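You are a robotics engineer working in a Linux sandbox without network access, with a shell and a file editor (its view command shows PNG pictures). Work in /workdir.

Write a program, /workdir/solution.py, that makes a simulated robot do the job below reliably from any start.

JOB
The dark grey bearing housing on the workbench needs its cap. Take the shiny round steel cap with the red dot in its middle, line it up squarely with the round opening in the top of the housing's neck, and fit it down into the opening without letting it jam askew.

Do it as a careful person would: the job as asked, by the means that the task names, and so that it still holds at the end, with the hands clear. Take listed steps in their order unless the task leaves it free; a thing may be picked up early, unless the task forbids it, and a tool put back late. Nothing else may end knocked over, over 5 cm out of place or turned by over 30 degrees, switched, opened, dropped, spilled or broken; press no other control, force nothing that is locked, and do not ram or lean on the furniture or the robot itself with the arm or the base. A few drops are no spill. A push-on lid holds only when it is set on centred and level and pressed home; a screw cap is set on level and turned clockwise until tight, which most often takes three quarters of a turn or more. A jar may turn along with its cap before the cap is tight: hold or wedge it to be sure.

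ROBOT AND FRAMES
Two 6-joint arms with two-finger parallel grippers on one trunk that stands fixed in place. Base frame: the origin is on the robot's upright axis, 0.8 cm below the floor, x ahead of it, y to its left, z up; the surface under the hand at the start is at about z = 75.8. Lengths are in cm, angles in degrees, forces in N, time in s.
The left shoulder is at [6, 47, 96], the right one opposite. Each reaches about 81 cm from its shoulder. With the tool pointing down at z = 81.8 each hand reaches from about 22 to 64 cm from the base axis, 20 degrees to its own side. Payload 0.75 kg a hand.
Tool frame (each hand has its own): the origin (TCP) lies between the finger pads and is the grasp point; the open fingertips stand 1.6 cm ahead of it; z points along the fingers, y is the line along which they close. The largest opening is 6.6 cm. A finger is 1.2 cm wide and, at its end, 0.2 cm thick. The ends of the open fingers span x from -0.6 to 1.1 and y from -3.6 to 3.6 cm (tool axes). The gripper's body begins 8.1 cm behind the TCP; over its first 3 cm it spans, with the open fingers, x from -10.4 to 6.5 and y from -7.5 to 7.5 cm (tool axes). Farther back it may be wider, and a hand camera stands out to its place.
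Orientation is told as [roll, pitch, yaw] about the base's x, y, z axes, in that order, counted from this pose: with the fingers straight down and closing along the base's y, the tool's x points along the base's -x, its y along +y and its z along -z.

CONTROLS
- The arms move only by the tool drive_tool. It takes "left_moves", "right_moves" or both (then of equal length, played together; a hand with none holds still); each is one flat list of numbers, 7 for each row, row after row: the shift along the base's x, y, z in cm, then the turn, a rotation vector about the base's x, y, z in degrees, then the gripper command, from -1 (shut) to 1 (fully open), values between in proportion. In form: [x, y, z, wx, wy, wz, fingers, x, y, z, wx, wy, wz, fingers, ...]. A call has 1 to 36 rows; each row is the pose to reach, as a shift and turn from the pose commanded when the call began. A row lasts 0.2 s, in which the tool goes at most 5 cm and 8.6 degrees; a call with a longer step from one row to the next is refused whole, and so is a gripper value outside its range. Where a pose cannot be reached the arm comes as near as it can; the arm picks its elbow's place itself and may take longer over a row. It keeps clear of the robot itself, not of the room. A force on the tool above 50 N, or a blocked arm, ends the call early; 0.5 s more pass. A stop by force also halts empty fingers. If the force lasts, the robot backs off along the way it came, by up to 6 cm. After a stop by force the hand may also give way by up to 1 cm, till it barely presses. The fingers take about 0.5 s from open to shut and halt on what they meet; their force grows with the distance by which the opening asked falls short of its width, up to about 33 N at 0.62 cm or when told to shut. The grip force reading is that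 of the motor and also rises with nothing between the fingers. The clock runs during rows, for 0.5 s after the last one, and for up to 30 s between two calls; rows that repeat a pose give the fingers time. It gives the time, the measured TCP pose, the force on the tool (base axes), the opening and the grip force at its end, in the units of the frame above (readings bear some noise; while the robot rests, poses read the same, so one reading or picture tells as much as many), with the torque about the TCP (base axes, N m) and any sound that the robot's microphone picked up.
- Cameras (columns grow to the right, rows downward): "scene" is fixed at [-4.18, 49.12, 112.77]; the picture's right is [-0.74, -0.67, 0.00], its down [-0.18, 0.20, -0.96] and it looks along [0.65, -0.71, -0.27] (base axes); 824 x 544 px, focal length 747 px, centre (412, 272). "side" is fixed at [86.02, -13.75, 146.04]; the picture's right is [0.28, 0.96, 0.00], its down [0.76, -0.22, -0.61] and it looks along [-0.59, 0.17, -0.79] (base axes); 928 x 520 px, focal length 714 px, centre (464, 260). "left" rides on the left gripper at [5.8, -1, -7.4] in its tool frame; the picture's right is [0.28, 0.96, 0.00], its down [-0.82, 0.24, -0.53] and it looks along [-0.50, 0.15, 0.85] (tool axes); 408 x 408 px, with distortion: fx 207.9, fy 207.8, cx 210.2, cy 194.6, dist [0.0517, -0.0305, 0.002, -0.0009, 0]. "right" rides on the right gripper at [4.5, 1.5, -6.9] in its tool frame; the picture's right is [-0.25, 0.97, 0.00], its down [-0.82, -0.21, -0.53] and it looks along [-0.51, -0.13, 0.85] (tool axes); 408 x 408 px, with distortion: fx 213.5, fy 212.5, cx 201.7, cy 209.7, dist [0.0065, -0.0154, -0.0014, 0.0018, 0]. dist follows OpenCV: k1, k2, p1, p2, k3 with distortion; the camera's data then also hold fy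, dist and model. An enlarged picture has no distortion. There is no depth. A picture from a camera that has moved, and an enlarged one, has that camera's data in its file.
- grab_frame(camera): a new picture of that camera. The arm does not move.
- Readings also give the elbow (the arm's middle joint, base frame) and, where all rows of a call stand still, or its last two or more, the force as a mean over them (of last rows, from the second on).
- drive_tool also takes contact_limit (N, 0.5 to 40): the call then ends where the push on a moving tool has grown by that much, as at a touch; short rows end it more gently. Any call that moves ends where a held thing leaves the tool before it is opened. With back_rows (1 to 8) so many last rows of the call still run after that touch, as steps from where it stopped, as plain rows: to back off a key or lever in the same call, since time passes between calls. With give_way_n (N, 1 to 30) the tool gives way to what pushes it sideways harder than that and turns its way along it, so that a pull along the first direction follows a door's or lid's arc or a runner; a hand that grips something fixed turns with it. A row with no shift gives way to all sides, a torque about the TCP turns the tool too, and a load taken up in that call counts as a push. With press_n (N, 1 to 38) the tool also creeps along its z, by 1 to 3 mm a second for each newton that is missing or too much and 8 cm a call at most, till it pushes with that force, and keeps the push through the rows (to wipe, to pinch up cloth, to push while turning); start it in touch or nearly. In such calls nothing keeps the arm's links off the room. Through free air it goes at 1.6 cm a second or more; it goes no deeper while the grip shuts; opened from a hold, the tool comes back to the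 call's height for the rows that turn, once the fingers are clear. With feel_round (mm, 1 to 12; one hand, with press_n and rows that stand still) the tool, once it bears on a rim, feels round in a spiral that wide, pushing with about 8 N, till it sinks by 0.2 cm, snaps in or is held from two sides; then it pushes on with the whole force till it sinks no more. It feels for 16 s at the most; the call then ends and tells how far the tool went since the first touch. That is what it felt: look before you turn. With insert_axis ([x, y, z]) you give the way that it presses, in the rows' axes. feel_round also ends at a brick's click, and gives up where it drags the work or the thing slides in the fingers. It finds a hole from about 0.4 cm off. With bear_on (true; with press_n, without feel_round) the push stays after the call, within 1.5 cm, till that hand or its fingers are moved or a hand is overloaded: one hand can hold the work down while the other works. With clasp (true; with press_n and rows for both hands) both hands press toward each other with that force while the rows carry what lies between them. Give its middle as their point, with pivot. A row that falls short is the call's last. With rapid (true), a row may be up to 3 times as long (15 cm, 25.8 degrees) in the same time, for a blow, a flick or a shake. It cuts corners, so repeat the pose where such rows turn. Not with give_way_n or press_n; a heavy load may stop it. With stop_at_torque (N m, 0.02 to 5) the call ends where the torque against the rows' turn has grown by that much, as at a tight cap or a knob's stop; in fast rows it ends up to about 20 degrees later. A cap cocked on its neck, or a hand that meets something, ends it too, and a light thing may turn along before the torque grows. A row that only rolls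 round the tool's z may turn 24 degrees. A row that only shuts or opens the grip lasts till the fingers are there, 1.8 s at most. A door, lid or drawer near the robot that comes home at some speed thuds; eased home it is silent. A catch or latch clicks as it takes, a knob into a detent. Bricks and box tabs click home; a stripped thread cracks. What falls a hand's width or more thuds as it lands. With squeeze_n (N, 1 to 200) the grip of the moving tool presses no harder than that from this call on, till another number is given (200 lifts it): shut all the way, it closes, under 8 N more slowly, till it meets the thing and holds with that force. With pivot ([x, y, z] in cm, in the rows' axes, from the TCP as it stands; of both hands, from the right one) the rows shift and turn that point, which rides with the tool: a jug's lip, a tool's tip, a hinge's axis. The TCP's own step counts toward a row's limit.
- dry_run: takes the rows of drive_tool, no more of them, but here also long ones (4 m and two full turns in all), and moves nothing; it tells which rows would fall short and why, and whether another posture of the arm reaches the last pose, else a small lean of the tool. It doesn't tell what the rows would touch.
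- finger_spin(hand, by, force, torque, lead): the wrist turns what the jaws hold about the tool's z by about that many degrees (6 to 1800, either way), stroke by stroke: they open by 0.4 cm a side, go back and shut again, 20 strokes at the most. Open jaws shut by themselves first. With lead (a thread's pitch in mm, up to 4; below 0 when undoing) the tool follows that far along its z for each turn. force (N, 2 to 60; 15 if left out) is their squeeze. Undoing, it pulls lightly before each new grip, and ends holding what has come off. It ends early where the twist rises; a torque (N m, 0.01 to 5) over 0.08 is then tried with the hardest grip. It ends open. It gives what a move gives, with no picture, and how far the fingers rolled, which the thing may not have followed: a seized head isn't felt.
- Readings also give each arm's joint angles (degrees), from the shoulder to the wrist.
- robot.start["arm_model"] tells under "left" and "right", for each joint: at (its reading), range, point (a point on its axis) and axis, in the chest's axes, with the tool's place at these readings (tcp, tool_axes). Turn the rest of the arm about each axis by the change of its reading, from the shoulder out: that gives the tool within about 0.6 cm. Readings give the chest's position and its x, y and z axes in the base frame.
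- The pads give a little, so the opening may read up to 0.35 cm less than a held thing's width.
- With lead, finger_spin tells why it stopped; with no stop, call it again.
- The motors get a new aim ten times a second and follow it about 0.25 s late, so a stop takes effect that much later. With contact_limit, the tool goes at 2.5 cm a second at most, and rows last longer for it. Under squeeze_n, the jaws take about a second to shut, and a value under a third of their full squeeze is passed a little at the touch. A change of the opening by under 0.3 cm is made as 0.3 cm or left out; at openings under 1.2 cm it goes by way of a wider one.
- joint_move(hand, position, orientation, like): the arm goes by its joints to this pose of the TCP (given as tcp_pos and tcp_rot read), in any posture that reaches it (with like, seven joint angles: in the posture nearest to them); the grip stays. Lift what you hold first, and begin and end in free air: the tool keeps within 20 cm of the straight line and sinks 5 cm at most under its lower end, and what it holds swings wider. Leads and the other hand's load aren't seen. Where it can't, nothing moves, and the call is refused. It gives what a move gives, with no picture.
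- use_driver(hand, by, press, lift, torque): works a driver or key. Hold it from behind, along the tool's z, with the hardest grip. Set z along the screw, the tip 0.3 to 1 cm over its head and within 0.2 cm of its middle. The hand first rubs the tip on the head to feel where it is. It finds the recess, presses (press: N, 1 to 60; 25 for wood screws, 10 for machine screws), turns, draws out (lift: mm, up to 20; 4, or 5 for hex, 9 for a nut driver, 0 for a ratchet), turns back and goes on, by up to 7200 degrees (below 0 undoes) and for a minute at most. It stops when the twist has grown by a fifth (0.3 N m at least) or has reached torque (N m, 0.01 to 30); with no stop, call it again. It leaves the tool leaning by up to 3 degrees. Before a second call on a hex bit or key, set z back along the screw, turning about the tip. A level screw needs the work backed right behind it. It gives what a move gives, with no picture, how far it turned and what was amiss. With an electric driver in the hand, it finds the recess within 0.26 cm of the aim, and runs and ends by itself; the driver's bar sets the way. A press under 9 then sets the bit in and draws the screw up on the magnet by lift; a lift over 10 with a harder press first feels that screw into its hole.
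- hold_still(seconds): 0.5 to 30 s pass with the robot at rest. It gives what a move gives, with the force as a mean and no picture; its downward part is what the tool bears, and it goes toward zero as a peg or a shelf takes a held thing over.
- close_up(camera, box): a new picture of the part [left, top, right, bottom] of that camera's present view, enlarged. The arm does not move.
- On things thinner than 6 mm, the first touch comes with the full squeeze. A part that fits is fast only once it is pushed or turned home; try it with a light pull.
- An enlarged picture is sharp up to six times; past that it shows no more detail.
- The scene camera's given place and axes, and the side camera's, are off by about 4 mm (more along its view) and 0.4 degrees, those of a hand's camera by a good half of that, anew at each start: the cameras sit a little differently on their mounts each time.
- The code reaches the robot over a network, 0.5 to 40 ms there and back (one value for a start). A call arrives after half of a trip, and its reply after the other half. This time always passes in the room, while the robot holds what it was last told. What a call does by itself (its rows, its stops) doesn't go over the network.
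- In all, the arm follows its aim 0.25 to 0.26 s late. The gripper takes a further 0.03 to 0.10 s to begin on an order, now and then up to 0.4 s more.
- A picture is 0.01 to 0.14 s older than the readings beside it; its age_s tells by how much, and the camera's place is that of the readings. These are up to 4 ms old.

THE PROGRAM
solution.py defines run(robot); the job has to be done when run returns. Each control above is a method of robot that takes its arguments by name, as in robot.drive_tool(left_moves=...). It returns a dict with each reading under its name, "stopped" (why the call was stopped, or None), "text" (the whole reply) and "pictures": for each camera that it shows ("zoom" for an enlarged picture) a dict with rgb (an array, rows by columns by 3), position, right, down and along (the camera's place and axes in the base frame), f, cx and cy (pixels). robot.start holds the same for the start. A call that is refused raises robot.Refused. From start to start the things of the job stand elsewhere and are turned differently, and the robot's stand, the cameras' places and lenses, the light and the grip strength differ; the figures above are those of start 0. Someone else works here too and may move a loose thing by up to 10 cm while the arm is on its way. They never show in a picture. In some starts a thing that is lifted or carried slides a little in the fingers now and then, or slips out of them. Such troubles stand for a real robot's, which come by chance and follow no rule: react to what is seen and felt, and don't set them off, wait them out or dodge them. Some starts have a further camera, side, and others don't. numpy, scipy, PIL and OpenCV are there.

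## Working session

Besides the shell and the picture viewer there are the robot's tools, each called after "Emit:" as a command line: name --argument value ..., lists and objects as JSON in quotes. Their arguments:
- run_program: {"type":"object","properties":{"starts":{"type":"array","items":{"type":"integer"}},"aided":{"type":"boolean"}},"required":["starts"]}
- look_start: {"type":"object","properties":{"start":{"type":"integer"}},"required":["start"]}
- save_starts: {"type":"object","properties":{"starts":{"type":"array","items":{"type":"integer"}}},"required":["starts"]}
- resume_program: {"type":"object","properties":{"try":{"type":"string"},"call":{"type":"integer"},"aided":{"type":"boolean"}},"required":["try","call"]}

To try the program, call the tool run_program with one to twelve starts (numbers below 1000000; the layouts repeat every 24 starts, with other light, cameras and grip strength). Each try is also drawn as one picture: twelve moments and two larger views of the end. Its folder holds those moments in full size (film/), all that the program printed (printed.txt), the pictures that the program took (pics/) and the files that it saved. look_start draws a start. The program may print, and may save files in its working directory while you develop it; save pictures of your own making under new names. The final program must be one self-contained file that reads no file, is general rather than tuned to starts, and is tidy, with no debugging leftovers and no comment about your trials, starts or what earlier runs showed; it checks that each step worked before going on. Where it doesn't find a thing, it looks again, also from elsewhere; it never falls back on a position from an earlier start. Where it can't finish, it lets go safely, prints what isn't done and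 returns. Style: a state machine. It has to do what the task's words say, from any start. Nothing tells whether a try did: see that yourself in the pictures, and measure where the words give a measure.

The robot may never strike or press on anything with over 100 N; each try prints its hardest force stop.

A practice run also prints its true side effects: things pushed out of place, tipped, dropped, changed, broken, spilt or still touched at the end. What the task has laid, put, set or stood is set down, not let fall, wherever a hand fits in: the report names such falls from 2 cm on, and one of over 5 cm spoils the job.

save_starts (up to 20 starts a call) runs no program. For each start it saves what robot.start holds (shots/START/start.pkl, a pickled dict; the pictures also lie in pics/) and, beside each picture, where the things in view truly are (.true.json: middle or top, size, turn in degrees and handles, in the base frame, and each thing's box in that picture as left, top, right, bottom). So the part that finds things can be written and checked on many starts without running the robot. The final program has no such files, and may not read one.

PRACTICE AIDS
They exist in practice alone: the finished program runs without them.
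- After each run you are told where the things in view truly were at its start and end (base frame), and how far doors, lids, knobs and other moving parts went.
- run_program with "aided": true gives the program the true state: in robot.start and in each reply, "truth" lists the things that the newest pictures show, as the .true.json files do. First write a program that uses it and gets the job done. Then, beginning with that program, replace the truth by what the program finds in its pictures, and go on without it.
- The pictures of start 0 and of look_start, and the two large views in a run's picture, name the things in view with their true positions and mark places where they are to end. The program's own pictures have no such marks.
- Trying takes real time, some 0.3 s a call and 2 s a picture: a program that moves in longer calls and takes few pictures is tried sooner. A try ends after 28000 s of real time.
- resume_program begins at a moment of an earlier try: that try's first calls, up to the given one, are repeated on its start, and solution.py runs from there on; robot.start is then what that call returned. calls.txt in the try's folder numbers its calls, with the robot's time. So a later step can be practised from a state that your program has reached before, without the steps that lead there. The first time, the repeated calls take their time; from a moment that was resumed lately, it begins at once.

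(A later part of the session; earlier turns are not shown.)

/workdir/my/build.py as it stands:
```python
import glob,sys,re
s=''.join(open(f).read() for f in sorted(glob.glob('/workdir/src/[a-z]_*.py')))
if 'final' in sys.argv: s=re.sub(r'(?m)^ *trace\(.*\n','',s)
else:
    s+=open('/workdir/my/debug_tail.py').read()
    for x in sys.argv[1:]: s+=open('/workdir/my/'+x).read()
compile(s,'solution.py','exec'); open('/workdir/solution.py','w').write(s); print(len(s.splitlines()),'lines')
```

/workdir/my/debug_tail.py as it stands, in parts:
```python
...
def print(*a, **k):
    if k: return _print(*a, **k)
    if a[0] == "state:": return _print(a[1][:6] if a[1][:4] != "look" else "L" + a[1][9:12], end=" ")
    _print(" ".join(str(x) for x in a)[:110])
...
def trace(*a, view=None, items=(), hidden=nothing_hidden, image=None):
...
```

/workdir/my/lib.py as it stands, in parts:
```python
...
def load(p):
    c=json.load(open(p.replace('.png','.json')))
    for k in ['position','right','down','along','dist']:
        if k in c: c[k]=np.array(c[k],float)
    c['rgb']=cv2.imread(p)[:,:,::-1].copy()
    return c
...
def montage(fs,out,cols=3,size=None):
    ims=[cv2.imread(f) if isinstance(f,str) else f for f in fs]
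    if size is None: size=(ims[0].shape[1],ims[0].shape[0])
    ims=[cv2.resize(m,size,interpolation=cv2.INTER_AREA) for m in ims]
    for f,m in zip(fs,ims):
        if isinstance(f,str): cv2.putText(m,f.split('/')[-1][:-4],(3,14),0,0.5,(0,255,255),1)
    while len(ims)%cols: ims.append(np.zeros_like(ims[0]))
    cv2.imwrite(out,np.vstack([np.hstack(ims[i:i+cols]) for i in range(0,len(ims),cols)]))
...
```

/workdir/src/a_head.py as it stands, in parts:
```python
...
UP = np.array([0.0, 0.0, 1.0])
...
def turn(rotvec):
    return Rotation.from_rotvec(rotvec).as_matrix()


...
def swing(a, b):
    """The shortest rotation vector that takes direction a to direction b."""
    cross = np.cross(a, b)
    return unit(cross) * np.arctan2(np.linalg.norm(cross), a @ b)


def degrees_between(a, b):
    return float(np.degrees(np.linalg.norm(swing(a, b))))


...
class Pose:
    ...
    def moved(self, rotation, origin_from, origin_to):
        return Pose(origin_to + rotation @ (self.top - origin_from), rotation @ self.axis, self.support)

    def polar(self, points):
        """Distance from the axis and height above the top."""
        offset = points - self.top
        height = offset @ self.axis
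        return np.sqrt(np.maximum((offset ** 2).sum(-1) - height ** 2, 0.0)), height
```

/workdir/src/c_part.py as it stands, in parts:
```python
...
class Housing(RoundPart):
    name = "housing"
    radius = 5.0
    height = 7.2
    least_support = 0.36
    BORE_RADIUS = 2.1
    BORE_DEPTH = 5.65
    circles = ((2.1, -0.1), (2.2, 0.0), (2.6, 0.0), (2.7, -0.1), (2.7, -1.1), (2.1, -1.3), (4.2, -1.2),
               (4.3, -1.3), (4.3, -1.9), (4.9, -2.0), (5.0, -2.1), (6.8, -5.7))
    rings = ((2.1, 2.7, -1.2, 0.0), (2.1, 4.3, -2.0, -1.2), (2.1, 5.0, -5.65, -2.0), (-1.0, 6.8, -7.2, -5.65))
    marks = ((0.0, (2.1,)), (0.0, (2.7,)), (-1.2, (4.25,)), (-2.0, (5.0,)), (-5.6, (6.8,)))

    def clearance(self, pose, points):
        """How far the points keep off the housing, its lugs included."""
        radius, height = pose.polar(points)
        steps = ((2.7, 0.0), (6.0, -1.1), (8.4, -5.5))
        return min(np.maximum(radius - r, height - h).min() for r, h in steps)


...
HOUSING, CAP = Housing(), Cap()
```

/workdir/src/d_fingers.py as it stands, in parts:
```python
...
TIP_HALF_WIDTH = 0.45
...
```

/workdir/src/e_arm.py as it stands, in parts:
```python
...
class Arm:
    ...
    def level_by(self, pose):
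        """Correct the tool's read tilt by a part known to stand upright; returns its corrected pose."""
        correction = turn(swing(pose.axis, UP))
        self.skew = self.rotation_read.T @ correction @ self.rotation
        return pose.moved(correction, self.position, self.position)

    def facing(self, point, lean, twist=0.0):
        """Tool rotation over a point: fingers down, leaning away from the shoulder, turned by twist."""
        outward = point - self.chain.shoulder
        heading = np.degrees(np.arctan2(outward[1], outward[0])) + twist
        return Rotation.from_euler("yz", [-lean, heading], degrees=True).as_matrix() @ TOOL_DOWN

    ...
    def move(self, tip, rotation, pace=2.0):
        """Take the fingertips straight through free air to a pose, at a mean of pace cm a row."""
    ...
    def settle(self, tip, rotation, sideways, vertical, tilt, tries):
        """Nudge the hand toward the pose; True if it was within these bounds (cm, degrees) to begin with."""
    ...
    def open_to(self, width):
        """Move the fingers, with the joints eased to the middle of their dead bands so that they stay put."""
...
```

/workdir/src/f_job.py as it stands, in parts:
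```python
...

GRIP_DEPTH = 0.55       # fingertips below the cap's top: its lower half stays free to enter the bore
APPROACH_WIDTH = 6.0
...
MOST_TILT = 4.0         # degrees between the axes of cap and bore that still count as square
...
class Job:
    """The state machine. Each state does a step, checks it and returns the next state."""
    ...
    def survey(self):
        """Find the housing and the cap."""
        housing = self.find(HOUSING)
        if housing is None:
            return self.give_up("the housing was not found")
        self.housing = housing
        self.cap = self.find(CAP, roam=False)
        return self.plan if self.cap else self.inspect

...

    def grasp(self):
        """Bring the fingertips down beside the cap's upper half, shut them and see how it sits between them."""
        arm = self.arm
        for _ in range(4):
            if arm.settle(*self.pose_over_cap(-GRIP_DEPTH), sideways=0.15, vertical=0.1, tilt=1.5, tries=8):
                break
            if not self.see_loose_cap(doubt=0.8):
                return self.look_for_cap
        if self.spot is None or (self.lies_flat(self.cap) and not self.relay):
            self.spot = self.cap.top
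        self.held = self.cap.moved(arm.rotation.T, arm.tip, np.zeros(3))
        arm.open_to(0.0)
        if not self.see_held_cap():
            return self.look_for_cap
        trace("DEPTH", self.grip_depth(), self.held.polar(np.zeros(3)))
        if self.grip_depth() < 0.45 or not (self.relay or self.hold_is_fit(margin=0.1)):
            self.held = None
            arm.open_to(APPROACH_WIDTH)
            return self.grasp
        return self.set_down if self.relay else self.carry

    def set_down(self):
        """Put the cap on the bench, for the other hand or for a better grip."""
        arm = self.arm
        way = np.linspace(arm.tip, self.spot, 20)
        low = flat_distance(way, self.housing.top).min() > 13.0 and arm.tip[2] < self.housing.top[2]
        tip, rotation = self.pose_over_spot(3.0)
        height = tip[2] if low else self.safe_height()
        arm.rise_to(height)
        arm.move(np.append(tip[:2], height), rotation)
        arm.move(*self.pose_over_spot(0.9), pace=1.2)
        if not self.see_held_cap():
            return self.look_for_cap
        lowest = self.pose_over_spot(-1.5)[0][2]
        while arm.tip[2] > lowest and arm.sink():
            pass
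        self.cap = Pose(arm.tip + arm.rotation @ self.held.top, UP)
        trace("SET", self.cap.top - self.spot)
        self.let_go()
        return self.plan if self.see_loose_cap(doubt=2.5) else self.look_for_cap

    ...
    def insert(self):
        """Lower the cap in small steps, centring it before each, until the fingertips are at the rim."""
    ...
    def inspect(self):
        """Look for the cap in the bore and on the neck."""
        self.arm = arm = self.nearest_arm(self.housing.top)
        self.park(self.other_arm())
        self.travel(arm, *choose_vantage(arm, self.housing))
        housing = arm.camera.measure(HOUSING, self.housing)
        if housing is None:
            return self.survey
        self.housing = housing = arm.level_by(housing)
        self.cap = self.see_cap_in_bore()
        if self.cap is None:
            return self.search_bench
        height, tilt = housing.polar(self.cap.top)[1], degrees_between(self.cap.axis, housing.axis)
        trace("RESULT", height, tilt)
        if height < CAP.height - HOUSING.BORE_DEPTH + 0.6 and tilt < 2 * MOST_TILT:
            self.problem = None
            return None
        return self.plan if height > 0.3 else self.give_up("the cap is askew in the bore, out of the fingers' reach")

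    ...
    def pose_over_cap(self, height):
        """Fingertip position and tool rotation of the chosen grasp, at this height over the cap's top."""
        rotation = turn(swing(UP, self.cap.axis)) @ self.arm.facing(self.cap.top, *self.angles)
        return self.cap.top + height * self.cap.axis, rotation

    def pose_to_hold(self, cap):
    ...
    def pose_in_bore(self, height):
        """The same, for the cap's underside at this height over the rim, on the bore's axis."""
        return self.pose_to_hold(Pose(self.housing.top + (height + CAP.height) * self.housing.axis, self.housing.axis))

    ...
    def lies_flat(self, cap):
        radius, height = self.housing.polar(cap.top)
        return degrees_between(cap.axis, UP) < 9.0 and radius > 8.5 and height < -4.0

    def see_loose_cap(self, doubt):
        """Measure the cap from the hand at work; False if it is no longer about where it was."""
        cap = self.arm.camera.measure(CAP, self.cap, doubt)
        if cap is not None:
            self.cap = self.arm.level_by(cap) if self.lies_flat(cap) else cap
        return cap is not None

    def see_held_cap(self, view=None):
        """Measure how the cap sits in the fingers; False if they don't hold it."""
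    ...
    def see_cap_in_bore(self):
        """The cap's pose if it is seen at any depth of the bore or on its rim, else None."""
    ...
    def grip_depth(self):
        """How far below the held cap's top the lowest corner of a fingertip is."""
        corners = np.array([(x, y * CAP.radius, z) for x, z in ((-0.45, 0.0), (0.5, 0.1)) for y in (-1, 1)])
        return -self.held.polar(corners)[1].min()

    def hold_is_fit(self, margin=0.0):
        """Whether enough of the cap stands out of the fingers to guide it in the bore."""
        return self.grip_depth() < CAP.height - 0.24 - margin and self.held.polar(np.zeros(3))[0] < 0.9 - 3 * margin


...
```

Emit:
run_program --starts '[101,102,105,108,112,113,114,115]'

```text
start 101: the program ran to its end; ended at 80 s after 81 calls; force stops 0; side effects: none; picture: runs/016_start101/film.png
truly, at the start (base frame, cm): steel cap middle [38.1, -8.9, 76.1], turned 96.0 degrees; bearing housing bore top [33.9, 11.4, 77.1], turned 88.0 degrees; bearing housing middle [33.9, 11.4, 79.1], turned 88.0 degrees; combination pliers middle [45.2, 2.1, 76.3], turned 88.0 degrees; combination pliers handle middle [47.0, 2.1, 76.3], turned to 0.0 degrees (shut 0.0, open 32.0); bent washer's raised half middle [51.3, 28.8, 75.8], turned to 0.0 degrees (shut 0.0, open 30.0); tied copper hank middle [58.8, -2.3, 76.9], turned 104.0 degrees; bent washer middle [52.2, 29.8, 75.8], turned 48.0 degrees; steel hammer middle [36.9, 34.5, 77.0], turned 70.0 degrees; long screwdriver middle [44.7, -33.6, 76.5], turned 109.0 degrees; copper scrap tray middle [63.9, -8.6, 78.4], turned 94.0 degrees; tied copper hank middle [61.2, 17.5, 76.6], turned 148.0 degrees; tied copper hank middle [68.1, -16.0, 76.9], turned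 169.0 degrees
truly, at the end (base frame, cm): steel cap middle [33.8, 11.5, 77.7], turned 105.0 degrees; bearing housing bore top [33.9, 11.4, 77.1], turned 88.0 degrees; steel hammer middle [36.9, 34.5, 77.0], turned 70.0 degrees; bearing housing middle [33.9, 11.4, 79.1], turned 88.0 degrees; long screwdriver middle [44.7, -33.6, 76.5], turned 109.0 degrees; bent washer's raised half middle [51.3, 28.8, 75.8], turned to 0.0 degrees (shut 0.0, open 30.0); bent washer middle [52.2, 29.8, 75.8], turned 48.0 degrees; scrap scale tare button middle [57.0, -42.5, 77.5], slid to -0.0 (shut 0.0, open 0.2); combination pliers middle [45.2, 2.1, 76.3], turned 88.0 degrees; combination pliers handle middle [47.0, 2.1, 76.3], turned to 0.0 degrees (shut 0.0, open 32.0); tied copper hank middle [61.2, 17.5, 76.6], turned 148.0 degrees
truly, parts that move: combination pliers handle turns from 0 (shut) to 32 (open) degrees: 0 at the start, 0 to 0 on the way, 0 at the end; bent washer's raised half turns from 0 (shut) to 30 (open) degrees: 0 at the start, 0 to 0 on the way, 0 at the end; scrap scale tare button slides from 0 (shut) to 2 (open) mm: -0 at the start, -0 to -0 on the way, -0 at the end
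survey plan approa grasp carry line_u insert line_u insert releas inspec Done: the cap lies level at the bottom of the bore.

start 102: the program ran to its end; ended at 147 s after 145 calls; force stops 0; side effects: none; picture: runs/016_start102/film.png
truly, at the start (base frame, cm): steel cap middle [54.0, -11.4, 75.3], turned 95.0 degrees; bearing housing bore top [48.4, 9.0, 76.3], turned 95.0 degrees; bearing housing middle [48.4, 9.0, 78.3], turned 95.0 degrees; combination pliers middle [61.8, 0.1, 75.4], turned 82.0 degrees; combination pliers handle middle [63.5, 0.0, 75.4], turned to 0.0 degrees (shut 0.0, open 32.0); bent washer's raised half middle [61.2, 25.6, 75.0], turned to 0.0 degrees (shut 0.0, open 30.0); bent washer middle [61.2, 27.0, 75.0], turned 91.0 degrees
truly, at the end (base frame, cm): steel cap middle [48.1, 9.1, 76.9], turned 150.0 degrees; bearing housing bore top [48.2, 9.1, 76.3], turned 96.0 degrees; bearing housing middle [48.2, 9.1, 78.3], turned 96.0 degrees; steel hammer middle [58.1, 38.4, 76.3], turned 137.0 degrees; bent washer middle [61.2, 27.0, 75.0], turned 91.0 degrees; bent washer's raised half middle [61.2, 25.6, 75.0], turned to 0.0 degrees (shut 0.0, open 30.0)
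truly, parts that move: combination pliers handle turns from 0 (shut) to 32 (open) degrees: 0 at the start, 0 to 0 on the way, 0 at the end; bent washer's raised half turns from 0 (shut) to 30 (open) degrees: 0 at the start, 0 to 0 on the way, 0 at the end
survey plan choose approa grasp set_do plan approa grasp carry line_u insert releas inspec Done: the cap lies level at the bottom of the bore.

start 105: the program ran to its end; ended at 136 s after 127 calls; force stops 0; side effects: none; picture: runs/016_start105/film.png
truly, at the start (base frame, cm): steel cap middle [45.4, -16.7, 76.3], turned 92.0 degrees; bearing housing middle [44.1, 3.7, 79.3], turned 86.0 degrees; combination pliers middle [56.2, -2.3, 76.4], turned 95.0 degrees; long screwdriver middle [53.3, -45.6, 76.7], turned 99.0 degrees; combination pliers handle middle [58.0, -2.0, 76.4], turned to 0.0 degrees (shut 0.0, open 32.0); bent washer's raised half middle [62.3, 24.3, 75.9], turned to 0.0 degrees (shut 0.0, open 30.0); scrap scale tare button middle [64.2, -51.9, 77.6], slid to -0.0 (shut 0.0, open 0.2); bent washer middle [62.2, 25.7, 75.9], turned 95.0 degrees; tied copper hank middle [68.1, -10.3, 77.1], turned 101.0 degrees; steel hammer middle [53.7, 29.0, 77.2], turned 49.0 degrees; copper scrap tray middle [73.2, -17.2, 78.6], turned 91.0 degrees; tied copper hank middle [77.4, -25.0, 77.1], turned 166.0 degrees; scrap scale middle [73.9, -48.6, 76.6], turned -104.0 degrees; tied copper hank middle [72.3, 14.1, 76.7], turned 144.0 degrees
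truly, at the end (base frame, cm): steel cap middle [44.1, 3.8, 77.9], turned 133.0 degrees; bearing housing bore top [44.1, 3.7, 77.2], turned 86.0 degrees; bearing housing middle [44.1, 3.7, 79.3], turned 86.0 degrees; steel hammer middle [53.7, 29.0, 77.2], turned 49.0 degrees; bent washer middle [62.2, 25.7, 75.9], turned 95.0 degrees; bent washer's raised half middle [62.3, 24.3, 75.9], turned to 0.0 degrees (shut 0.0, open 30.0); long screwdriver middle [53.3, -45.6, 76.7], turned 99.0 degrees
truly, parts that move: combination pliers handle turns from 0 (shut) to 32 (open) degrees: 0 at the start, 0 to 0 on the way, 0 at the end; bent washer's raised half turns from 0 (shut) to 30 (open) degrees: 0 at the start, 0 to 0 on the way, 0 at the end; scrap scale tare button slides from 0 (shut) to 2 (open) mm: -0 at the start, -0 to -0 on the way, -0 at the end
survey plan choose approa grasp set_do plan approa grasp carry line_u insert releas inspec NOT DONE: the cap is askew in the bore, out of the fingers' reach.

start 108: the program ran to its end; ended at 600 s after 595 calls; force stops 0; side effects: none; picture: runs/016_start108/film.png
truly, at the start (base frame, cm): steel cap middle [50.1, -7.3, 75.4], turned 88.0 degrees; bearing housing bore top [48.0, 12.9, 76.4], turned 84.0 degrees; bearing housing middle [48.0, 12.9, 78.4], turned 84.0 degrees; combination pliers middle [60.1, 7.9, 75.5], turned 57.0 degrees; combination pliers handle middle [61.6, 7.0, 75.5], turned to 0.0 degrees (shut 0.0, open 32.0); bent washer's raised half middle [70.0, 26.8, 75.0], turned to 0.0 degrees (shut 0.0, open 30.0); bent washer middle [70.2, 28.2, 75.0], turned 80.0 degrees; long screwdriver middle [53.1, -36.4, 75.8], turned 97.0 degrees
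truly, at the end (base frame, cm): steel cap middle [47.1, -1.3, 75.4], turned 88.0 degrees; bearing housing middle [48.0, 12.9, 78.4], turned 84.0 degrees; long screwdriver middle [53.1, -36.4, 75.8], turned 97.0 degrees
truly, parts that move: combination pliers handle turns from 0 (shut) to 32 (open) degrees: 0 at the start, 0 to 0 on the way, 0 at the end; bent washer's raised half turns from 0 (shut) to 30 (open) degrees: 0 at the start, 0 to 0 on the way, 0 at the end
survey plan choose approa Lcap survey plan approa grasp grasp grasp grasp grasp grasp grasp grasp grasp grasp grasp grasp grasp grasp grasp grasp grasp grasp grasp grasp grasp grasp grasp grasp grasp grasp grasp grasp grasp grasp grasp grasp grasp grasp grasp grasp grasp grasp grasp grasp grasp grasp grasp grasp grasp grasp grasp grasp grasp grasp grasp grasp grasp grasp grasp grasp grasp grasp grasp grasp grasp grasp grasp grasp grasp grasp grasp grasp grasp grasp grasp grasp grasp grasp grasp grasp grasp grasp grasp grasp grasp grasp grasp grasp grasp grasp grasp grasp grasp grasp grasp grasp grasp grasp grasp grasp grasp grasp grasp grasp grasp grasp grasp grasp grasp grasp grasp grasp grasp grasp grasp grasp NOT DONE: the cap is not in the housing.

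start 112: the program ran to its end; ended at 98 s after 99 calls; force stops 0; side effects: none; picture: runs/016_start112/film.png
truly, at the start (base frame, cm): steel cap middle [34.7, -15.4, 76.2], turned 89.0 degrees; bearing housing bore top [33.0, 5.2, 77.2], turned 89.0 degrees; bearing housing middle [33.0, 5.2, 79.2], turned 89.0 degrees; tied copper hank middle [57.6, -8.7, 77.0], turned 103.0 degrees; copper scrap tray middle [62.8, -15.8, 78.4], turned 93.0 degrees; long screwdriver middle [41.0, -41.2, 76.6], turned 111.0 degrees; combination pliers middle [45.8, 1.7, 76.4], turned 74.0 degrees; combination pliers handle middle [47.6, 1.3, 76.4], turned to 0.0 degrees (shut 0.0, open 32.0); tied copper hank middle [67.0, -23.9, 77.0], turned 168.0 degrees; long steel drift middle [75.2, -24.1, 81.7], turned 93.0 degrees; bent washer's raised half middle [48.2, 26.0, 75.9], turned to 0.0 degrees (shut 0.0, open 30.0); bent washer middle [49.0, 27.1, 75.9], turned 57.0 degrees; tied copper hank middle [57.8, 11.8, 76.7], turned 89.0 degrees; steel hammer middle [39.2, 29.1, 77.0], turned 104.0 degrees
truly, at the end (base frame, cm): steel cap middle [33.0, 5.2, 77.8], turned 26.0 degrees; bearing housing bore top [33.0, 5.2, 77.2], turned 89.0 degrees; steel hammer middle [39.2, 29.1, 77.0], turned 104.0 degrees; bent washer's raised half middle [48.2, 26.0, 75.9], turned to 0.0 degrees (shut 0.0, open 30.0); bent washer middle [49.0, 27.1, 75.9], turned 57.0 degrees; bearing housing middle [33.0, 5.2, 79.2], turned 89.0 degrees; long screwdriver middle [41.0, -41.2, 76.6], turned 111.0 degrees; combination pliers middle [45.8, 1.7, 76.4], turned 74.0 degrees; combination pliers handle middle [47.6, 1.3, 76.4], turned to 0.0 degrees (shut 0.0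, open 32.0); tied copper hank middle [57.8, 11.8, 76.7], turned 89.0 degrees; tied copper hank middle [57.6, -8.7, 77.0], turned 103.0 degrees; copper scrap tray middle [62.8, -15.8, 78.4], turned 93.0 degrees
truly, parts that move: combination pliers handle turns from 0 (shut) to 32 (open) degrees: 0 at the start, 0 to 0 on the way, 0 at the end; bent washer's raised half turns from 0 (shut) to 30 (open) degrees: 0 at the start, 0 to 0 on the way, 0 at the end
survey plan approa grasp carry interrupted: stopped in row 7 (right hand): the held thing left the tool; the commanded pose is now the measur
recove Lcap survey plan approa grasp carry line_u insert releas inspec Done: the cap lies level at the bottom of the bore.

start 113: the program ran to its end; ended at 207 s after 219 calls; force stops 0; side effects: none; picture: runs/016_start113/film.png
truly, at the start (base frame, cm): steel cap middle [48.3, -12.9, 76.3], turned 90.0 degrees; bearing housing middle [49.4, 7.9, 79.3], turned 78.0 degrees; combination pliers middle [60.7, 0.9, 76.4], turned 75.0 degrees; combination pliers handle middle [62.4, 0.5, 76.4], turned to 0.0 degrees (shut 0.0, open 32.0)
truly, at the end (base frame, cm): steel cap middle [49.3, 8.0, 77.9], turned 128.0 degrees; bearing housing bore top [49.3, 8.0, 77.2], turned 78.0 degrees; bearing housing middle [49.3, 8.0, 79.3], turned 78.0 degrees; long screwdriver middle [52.6, -40.9, 76.7], turned 76.0 degrees; steel hammer middle [58.0, 32.2, 77.3], turned 89.0 degrees
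truly, parts that move: combination pliers handle turns from 0 (shut) to 32 (open) degrees: 0 at the start, 0 to 0 on the way, 0 at the end; bent washer's raised half turns from 0 (shut) to 30 (open) degrees: 0 at the start, 0 to 0 on the way, 0 at the end
survey plan choose approa grasp set_do plan approa grasp grasp carry line_u insert recove carry line_u insert releas inspec Done: the cap lies level at the bottom of the bore.

start 114: the program ran to its end; ended at 76 s after 83 calls; force stops 0; side effects: none; picture: runs/016_start114/film.png
truly, at the start (base frame, cm): steel cap middle [44.4, -1.6, 75.5], turned 95.0 degrees; bearing housing bore top [44.2, 17.0, 76.4], turned 88.0 degrees; bearing housing middle [44.2, 17.0, 78.5], turned 88.0 degrees; steel hammer middle [50.5, 40.1, 76.4], turned 92.0 degrees; bent washer middle [62.6, 37.7, 75.1], turned 139.0 degrees; combination pliers middle [54.9, 8.9, 75.6], turned 83.0 degrees; bent washer's raised half middle [63.6, 36.8, 75.1], turned to 0.0 degrees (shut 0.0, open 30.0); combination pliers handle middle [56.7, 8.8, 75.6], turned to 0.0 degrees (shut 0.0, open 32.0); tied copper hank middle [67.5, 26.4, 75.9], turned -33.0 degrees; long screwdriver middle [49.4, -28.5, 75.8], turned 110.0 degrees
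truly, at the end (base frame, cm): steel cap middle [44.2, 17.0, 77.1], turned 107.0 degrees; bearing housing bore top [44.1, 17.0, 76.4], turned 87.0 degrees; bearing housing middle [44.1, 17.0, 78.5], turned 87.0 degrees; long screwdriver middle [49.4, -28.5, 75.8], turned 110.0 degrees; steel hammer middle [50.5, 40.1, 76.4], turned 92.0 degrees; combination pliers middle [54.9, 8.9, 75.6], turned 83.0 degrees; combination pliers handle middle [56.7, 8.8, 75.6], turned to 0.0 degrees (shut 0.0, open 32.0); bent washer middle [62.6, 37.7, 75.1], turned 139.0 degrees; bent washer's raised half middle [63.6, 36.8, 75.1], turned to 0.0 degrees (shut 0.0, open 30.0); tied copper hank middle [67.5, 26.4, 75.9], turned -33.0 degrees
truly, parts that move: bent washer's raised half turns from 0 (shut) to 30 (open) degrees: 0 at the start, 0 to 0 on the way, 0 at the end; combination pliers handle turns from 0 (shut) to 32 (open) degrees: 0 at the start, 0 to 0 on the way, 0 at the end
survey plan approa Lcap survey plan approa grasp grasp carry line_u insert releas inspec Done: the cap lies level at the bottom of the bore.

start 115: the program ran to its end; ended at 116 s after 110 calls; force stops 0; side effects: none; picture: runs/016_start115/film.png
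truly, at the start (base frame, cm): steel cap middle [52.4, -3.2, 76.2], turned 89.0 degrees; bearing housing middle [51.1, 16.9, 79.2], turned 93.0 degrees; combination pliers middle [63.1, 12.4, 76.3], turned 60.0 degrees; combination pliers handle middle [64.8, 11.6, 76.3], turned to 0.0 degrees (shut 0.0, open 32.0)
truly, at the end (base frame, cm): steel cap middle [51.2, 16.9, 77.8], turned 130.0 degrees; bearing housing bore top [51.1, 16.9, 77.2], turned 93.0 degrees; bearing housing middle [51.1, 16.9, 79.2], turned 93.0 degrees; steel hammer middle [61.1, 37.5, 77.2], turned 84.0 degrees; long screwdriver middle [60.3, -36.5, 76.6], turned 119.0 degrees; combination pliers middle [63.1, 12.4, 76.3], turned 60.0 degrees
truly, parts that move: combination pliers handle turns from 0 (shut) to 32 (open) degrees: 0 at the start, 0 to 0 on the way, 0 at the end; bent washer's raised half turns from 0 (shut) to 30 (open) degrees: 0 at the start, 0 to 0 on the way, 0 at the end; scrap scale tare button slides from 0 (shut) to 2 (open) mm: -0 at the start, -0 to -0 on the way, -0 at the end
survey plan choose approa grasp set_do plan approa grasp carry line_u insert releas inspec Done: the cap lies level at the bottom of the bore.
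```

```bash
cd /workdir; awk '($1>26 && $1<56)' runs/016_start108/log.txt | cut -c1-170; grep -h -B1 -A1 BORE runs/016*/log.txt | cut -c1-110 | grep -v -E "^--|RESULT"; grep -h DEPTH runs/016_start1{01,02,05,1?}/log.txt | cut -d' ' -f3- | tr '\n' ';'
```

```text
30.0 move left [46.8  -1.05 85.91] [-0.38  0.61 -1.81] [ 1.49  0.87 -0.24] -2.67 
30.0 measure side housing P([47.77 12.98 82.41] [0.004 0.    1.   ] s0.77) #12
30.0 measure left cap P([47.14 -1.28 75.6 ] [0.009 0.018 1.   ] s0.78) #13
30.0 map 0.06 -0.00 #14
30.0 grasp left (21 45) [ 0.29 -0.04  1.97] 0.83 
35.6 move left [47.24 -1.09 78.59] [-0.04 -0.13  0.07] [-0.04 -0.93  0.25] -2.72 
35.6 measure left cap P([47.29 -1.18 75.68] [-0.001  0.016  1.   ] s0.85) #15
37.3 move left [47.29 -1.1  76.28] [-0.08 -0.27  0.16] [-0.53  0.2  -0.28] -2.56 
37.3 measure left cap P([47.28 -1.12 75.64] [ 0.    -0.001  1.   ] s0.84) #16
37.3 STATE grasp 
38.6   nudge [-0.33 -0.    2.64  0.   -3.33 -2.27] [-0.2   0.05 -0.3 ] [-0.24 -0.23 -2.81] -0.35 
39.4   nudge [ 0.   -0.   -0.51 -0.34  0.41  0.57] [0.11 0.26 0.08] [ 0.19 -0.57 -2.23] -0.28 
40.1   nudge [ 0.   -0.   -0.    0.8  -0.4  -0.77] [-0.09 -0.08  0.02] [-0.31  0.08 -3.05] -0.30 
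40.1 measure left cap P([47.26 -1.13 75.64] [ 0.001 -0.001  1.   ] s0.86) #17
42.7 held P([47.25 -1.33 75.7 ] [0.005 0.014 1.   ] s0.83) P([-0.22  0.01 -0.6 ] [-0.368  0.003 -0.93 ] s0.83) 3.83 #18
42.7 DEPTH 0.92 (0.02 -0.64) 
45.4 STATE grasp 
47.7 held P([47.25 -1.34 75.66] [-0.001 -0.     1.   ] s0.83) P([-0.21  0.   -0.57] [-0.365 -0.012 -0.931] s0.83) 3.83 #19
47.7 DEPTH 0.90 (0.02 -0.60) 
50.4 STATE grasp 
52.6 held P([47.25 -1.33 75.67] [0.    0.005 1.   ] s0.84) P([-0.21  0.   -0.57] [-0.365 -0.007 -0.931] s0.84) 3.83 #20
52.6 DEPTH 0.90 (0.02 -0.61) 
55.3 STATE grasp 
74.6 measure left housing P([34.34 11.82 82.75] [-0.005 -0.004  1.   ] s0.53) #41
74.6 BORE P([34.23 11.82 78.38] [ 0.017 -0.038  0.999] s0.88) #42
138.9 measure left housing P([48.1  9.7 81.8] [0.061 0.003 0.998] s0.57) #71
138.9 BORE P([48.31  9.74 77.35] [-0.077  0.104  0.992] s0.74) #72
128.8 measure left housing P([43.58  3.74 83.44] [0.027 0.012 1.   ] s0.47) #56
128.8 BORE P([43.8   3.87 79.07] [0.149 0.098 0.984] s0.66) #57
91.8 measure left housing P([33.65  5.78 82.74] [ 0.008 -0.022  1.   ] s0.57) #46
91.8 BORE P([33.7   5.72 78.3 ] [ 0.004 -0.013  1.   ] s0.87) #47
198.6 measure left housing P([49.28  7.96 82.7 ] [-0.014  0.011  1.   ] s0.53) #94
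198.6 BORE P([49.2   8.05 78.36] [-0.011  0.115  0.993] s0.76) #95
71.0 measure left housing P([43.83 17.07 82.72] [0.001 0.007 1.   ] s0.50) #43
71.0 BORE P([43.85 17.11 78.3 ] [ 0.022 -0.     1.   ] s0.79) #44
109.8 measure left housing P([51.11 16.88 82.84] [ 0.01  -0.013  1.   ] s0.61) #35
109.8 BORE P([51.22 16.81 78.53] [ 0.097 -0.086  0.992] s0.77) #36
0.78 (0.04 -0.52) ;0.75 (0.11 -0.57) ;0.73 (0.08 -0.55) ;0.70 (0.28 -0.52) ;0.81 (0.03 -0.60) ;0.83 (0.04 -0.60) ;0.75 (0.04 -0.53) ;0.76 (0.02 -0.58) ;0.89 (0.01 -0.66) ;0.69 (0.10 -0.46) ;0.43 (0.08 -0.22) ;0.51 (0.02 -0.31) ;0.84 (0.20 -0.58) ;0.80 (0.00 -0.62) ;
```

```bash
cd /workdir; python3 -c "
import sys; sys.path.insert(0,'my')
from lib import *
montage(['runs/016_start%d/d%03d.jpg'%i for i in ((105,56),(105,57),(102,72))],'my/a.jpg',3,(460,460))"; awk '($1>75 && $1<112)' runs/016_start113/log.txt | grep -v -E "held|bore" | cut -c1-130
```

```text
77.2 move left [49.72  7.58 84.4 ] [ 0.04 -0.1   0.23] [-0.1  -0.66  0.11] -2.11 
77.2 STATE insert 
77.2 INS off 0.08 gap 1.03 tilt 0.76 depth 0.70 False 
78.8   nudge [ 0.    0.57  0.   -0.   -0.38  1.22] [-0.26  0.14 -0.43] [0.42 0.27 1.03] -0.41 
79.6   nudge [ 0.   -0.   -0.51 -0.24  0.    0.65] [ 0.13 -0.19  0.08] [-0.32 -0.41  1.4 ] -0.22 
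80.4   nudge [ 0.    0.    0.   -0.15  0.6   0.09] [0.1  0.05 0.12] [ 0.23 -0.23  1.88] -0.11 
81.1   nudge [ 0.    0.11 -0.    0.34  0.   -0.38] [-0.03 -0.08  0.09] [0.01 0.1  1.67] -0.02 
81.9   nudge [ 0.    0.    0.   -0.23  0.    0.  ] [-0.05 -0.06  0.08] [0.14 0.11 1.3 ] -0.03 
82.6   nudge [ 0.    0.    0.   -0.23  0.    0.  ] [0.07 0.07 0.08] [ 0.5  -0.2   1.24] -0.03 
83.4   nudge [0.   0.   0.   0.33 0.   0.  ] [-0.07 -0.07  0.09] [0.07 0.18 1.37] -0.02 
84.1   nudge [ 0.    0.    0.   -0.3   0.   -0.08] [-0.01 -0.01  0.1 ] [ 0.29 -0.01  1.16] -0.01 
84.1 INS off 0.10 gap 0.58 tilt 0.29 depth 0.70 False 
85.7   sink [49.8   7.44 84.2 ] 0.13 
86.5   sink [49.76  7.69 83.78] -0.13 
86.5 INS off 0.15 gap 0.19 tilt 1.11 depth 0.70 False 
88.1   nudge [ 0.   -0.   -0.18  0.42  0.    0.52] [-0.09  0.04 -0.03] [0.64 0.55 1.99] -0.24 
88.8   nudge [ 0.    0.   -0.19  0.    0.   -0.8 ] [-0.16 -0.15  0.06] [0.36 0.66 1.21] -0.27 
89.6   nudge [ 0.    0.    0.   -0.68  0.    0.51] [0.1  0.03 0.07] [0.73 0.07 1.5 ] -0.26 
90.3   nudge [ 0.   -0.    0.    0.26  0.    0.69] [ 0.06 -0.1   0.1 ] [0.24 0.24 2.37] -0.23 
91.1   nudge [ 0.    0.    0.    0.    0.28 -1.02] [-0.07 -0.06  0.04] [0.71 0.48 1.12] -0.26 
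91.8   nudge [ 0.   -0.    0.   -0.27  0.    0.7 ] [0.06 0.03 0.06] [0.8  0.14 1.5 ] -0.24 
91.8 INS off 0.11 gap 0.27 tilt 0.74 depth 0.70 False 
93.5   nudge [0.   0.   0.   0.29 0.   0.  ] [-0.05  0.1  -0.03] [0.8  0.68 2.04] -0.28 
94.3   nudge [ 0.   -0.   -0.    0.11 -0.3  -0.43] [ 0.03 -0.15  0.02] [0.2  0.28 1.39] -0.26 
95.0   nudge [ 0.   -0.   -0.   -0.3   0.33  0.34] [0.18 0.02 0.04] [ 0.63 -0.1   1.75] -0.22 
95.8   nudge [ 0.    0.   -0.    0.44  0.31  0.  ] [-0.09 -0.07 -0.01] [0.31 0.71 1.93] -0.22 
96.5   nudge [ 0.   -0.   -0.   -0.33  0.   -0.5 ] [-0.06  0.04 -0.05] [0.75 0.46 1.17] -0.26 
96.5 INS off 0.03 gap 0.25 tilt 0.94 depth 0.70 False 
98.1   nudge [ 0.    0.   -0.16  0.    0.    0.65] [-0.06  0.08 -0.02] [0.74 0.59 1.82] -0.36 
98.9   nudge [ 0.    0.    0.    0.   -0.29  0.2 ] [0.03 0.01 0.02] [0.54 0.37 1.92] -0.37 
98.9 INS off 0.09 gap 0.27 tilt 0.73 depth 0.70 False 
100.4   sink [49.84  7.45 83.88] -0.18 
101.1   sink [49.93  7.38 83.92] 0.01 
101.9   sink [49.96  7.46 83.85] 0.09 
102.6   sink [49.97  7.46 83.85] 0.24 
103.4   sink [49.89  7.45 83.65] 0.19 
103.4 INS off 0.21 gap 0.03 tilt 0.40 depth 0.70 False 
105.0   nudge [ 0.   -0.53  0.51  0.24  0.   -0.97] [-0.09 -0.04 -0.27] [0.57 0.52 1.42] -0.11 
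105.7   nudge [ 0.   -0.28 -0.   -0.28  0.    0.69] [-0.04  0.14 -0.23] [0.85 0.41 1.7 ] -0.36 
106.5   nudge [ 0.   -0.22 -0.    0.24 -0.24 -0.17] [-0.07  0.12 -0.16] [0.71 0.4  1.78] -0.54 
107.2   nudge [ 0.   -0.14  0.    0.12 -0.29 -0.16] [-0.11 -0.12  0.12] [0.01 0.48 1.51] -0.44 
108.0   nudge [ 0.    0.   -0.   -0.48  0.   -0.31] [0.1  0.05 0.18] [ 0.53 -0.25  1.16] -0.39 
108.7   nudge [0.   0.   0.   0.32 0.   0.29] [ 0.02 -0.06  0.2 ] [ 0.18 -0.07  1.55] -0.37 
108.7 INS off 0.11 gap 0.44 tilt 0.05 depth 0.70 False 
110.3   sink [49.67  7.44 83.78] -0.48 
110.3 INS off 0.10 gap 0.20 tilt 0.10 depth 0.70 False 
111.9   nudge [ 0.    0.    0.   -0.27  0.   -0.14] [-0.01  0.05 -0.05] [ 0.26 -0.25  1.32] -0.51 
111.9 INS off 0.05 gap 0.16 tilt 0.31 depth 0.70 False 
```

View /workdir/my/a.jpg

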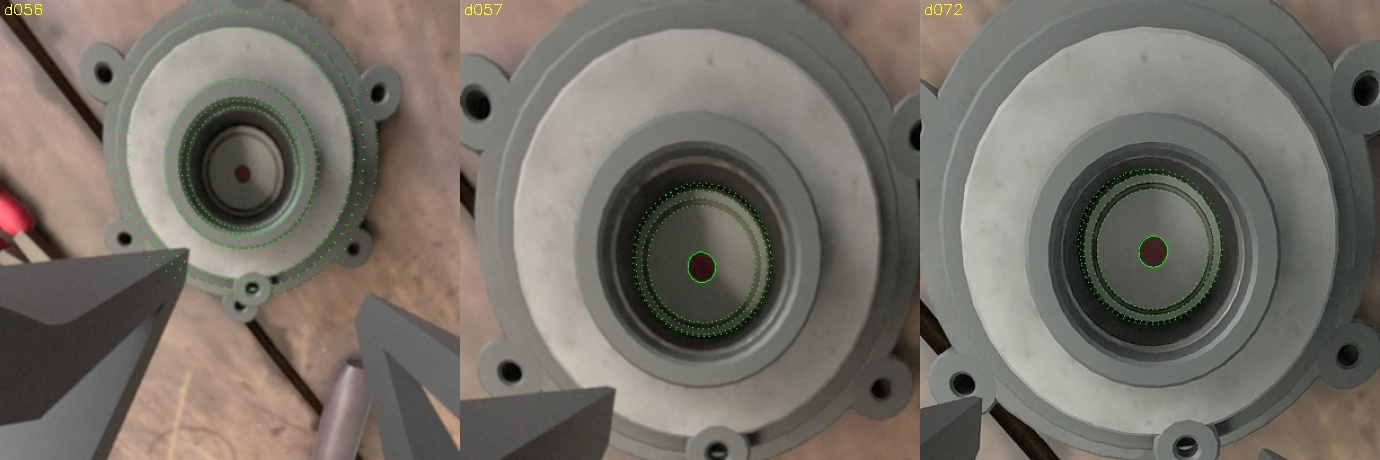

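```bash
cd /workdir; python3 - <<'E'
p='src/f_job.py'; s=open(p).read()
def rep(a,b):
    global s
    assert s.count(a)==1,(s.count(a),a); s=s.replace(a,b)
rep("GRIP_DEPTH = 0.55       # fingertips below","GRIP_DEPTH = 0.6        # fingertips below")
a=s.index("    def grasp(self):"); b=s.index("    def set_down(self):")
s=s[:a]+'''    def grasp(self):
        """Bring the fingertips down beside the cap's upper half, shut them and see how it sits between them."""
        arm = self.arm
        for _ in range(4):
            for _ in range(4):
                if arm.settle(*self.pose_over_cap(-GRIP_DEPTH), sideways=0.15, vertical=0.1, tilt=1.5, tries=8):
                    break
                if not self.see_loose_cap(doubt=0.8):
                    return self.look_for_cap
            if self.spot is None or (self.lies_flat(self.cap) and not self.relay):
                self.spot = self.cap.top
            self.held = self.cap.moved(arm.rotation.T, arm.tip, np.zeros(3))
            arm.open_to(0.0)
            if not self.see_held_cap():
                return self.look_for_cap
            trace("DEPTH", self.grip_depth(), self.held.polar(np.zeros(3)))
            if self.grip_depth() > GRIP_DEPTH - 0.15 and (self.relay or self.hold_is_fit(margin=0.1)):
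                return self.set_down if self.relay else self.carry
            self.held = None
            arm.open_to(APPROACH_WIDTH)
            if not self.see_loose_cap(doubt=0.8):
                break
        return self.look_for_cap

'''+s[b:]
rep('''        """Fingertip position and tool rotation of the chosen grasp, at this height over the cap's top."""
        rotation = turn(swing(UP, self.cap.axis)) @ self.arm.facing(self.cap.top, *self.angles)
        return self.cap.top + height * self.cap.axis, rotation''','''        """Fingertip position and tool rotation of the chosen grasp, at this height over the cap's top."""
        rotation = turn(swing(UP, self.cap.axis)) @ self.arm.facing(self.cap.top, *self.angles)
        corner = TIP_HALF_WIDTH * abs(rotation[:, 0] @ self.cap.axis)
        return self.cap.top + (height + corner) * self.cap.axis, rotation''')
rep("corners = np.array([(x, y * CAP.radius, z) for x, z in ((-0.45, 0.0), (0.5, 0.1)) for y in (-1, 1)])","corners = np.array([(x * TIP_HALF_WIDTH, y * CAP.radius, 0.0) for x in (-1, 1) for y in (-1, 1)])")
rep("        self.housing = housing = arm.level_by(housing)\n        self.cap = self.see_cap_in_bore()","        self.housing = housing\n        self.cap = self.see_cap_in_bore()")
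rep('''        height, tilt = housing.polar(self.cap.top)[1], degrees_between(self.cap.axis, housing.axis)
        trace("RESULT", height, tilt)
        if height < CAP.height - HOUSING.BORE_DEPTH + 0.6 and tilt < 2 * MOST_TILT:''','''        height = housing.polar(self.cap.top)[1]
        trace("RESULT", height)
        if height < CAP.height - HOUSING.BORE_DEPTH + 0.4:     # only a level cap lies this deep''')
open(p,'w').write(s)
p='src/c_part.py'; s=open(p).read()
rep("BORE_DEPTH = 5.65","BORE_DEPTH = 5.6"); rep("    BORE_RADIUS = 2.1\n","")
open(p,'w').write(s)
E
cat > my/x_drop.py <<'E'


_line_up = Job.line_up; _done = []
def line_up(self):
    if _done: return _line_up(self)
    _done.append(1)
    rng = np.random.default_rng(int(abs(self.robot.start["left_tcp_pos"][0]) * 1000) + 1)
    off = OFFS[int(round(abs(self.robot.start["left_tcp_pos"][0]) * 100)) % len(OFFS)]
    a = rng.uniform(-2.6, -0.6)
    tip, rotation = self.pose_in_bore(0.4 if off < 1 else 3.0)
    tip = tip + off * np.array([np.cos(a), np.sin(a), 0])
    self.arm.move(tip, rotation, pace=0.8); self.arm.settle(tip, rotation, 0.07, 0.2, 2, 8)
    print("DROP at", off)
    self.arm.open_to(5.0)
    return self.recover
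Job.line_up = line_up
OFFS = [0.25, 0.45, 1.3, 3.0, 5.0, 7.0]
E
python3 my/build.py x_drop.py; python3 - <<'E'
import pickle
for n in range(32):
    s=pickle.load(open(f'/workdir/shots/{n}/start.pkl','rb')); print(n,int(round(abs(s['left_tcp_pos'][0])*100))%6,'S' if 'side' in s['pictures'] else '-',end='; ')
E
```

```text
1251 lines
0 2 S; 1 5 S; 2 2 S; 3 4 S; 4 1 S; 5 3 S; 6 2 S; 7 1 S; 8 4 S; 9 2 S; 10 3 S; 11 4 S; 12 1 S; 13 4 S; 14 1 S; 15 5 S; 16 0 S; 17 2 S; 18 1 S; 19 5 S; 20 2 S; 21 1 S; 22 1 S; 23 0 S; 24 4 S; 25 1 S; 26 0 S; 27 0 S; 28 1 S; 29 2 S; 30 3 S; 31 2 S; 
```

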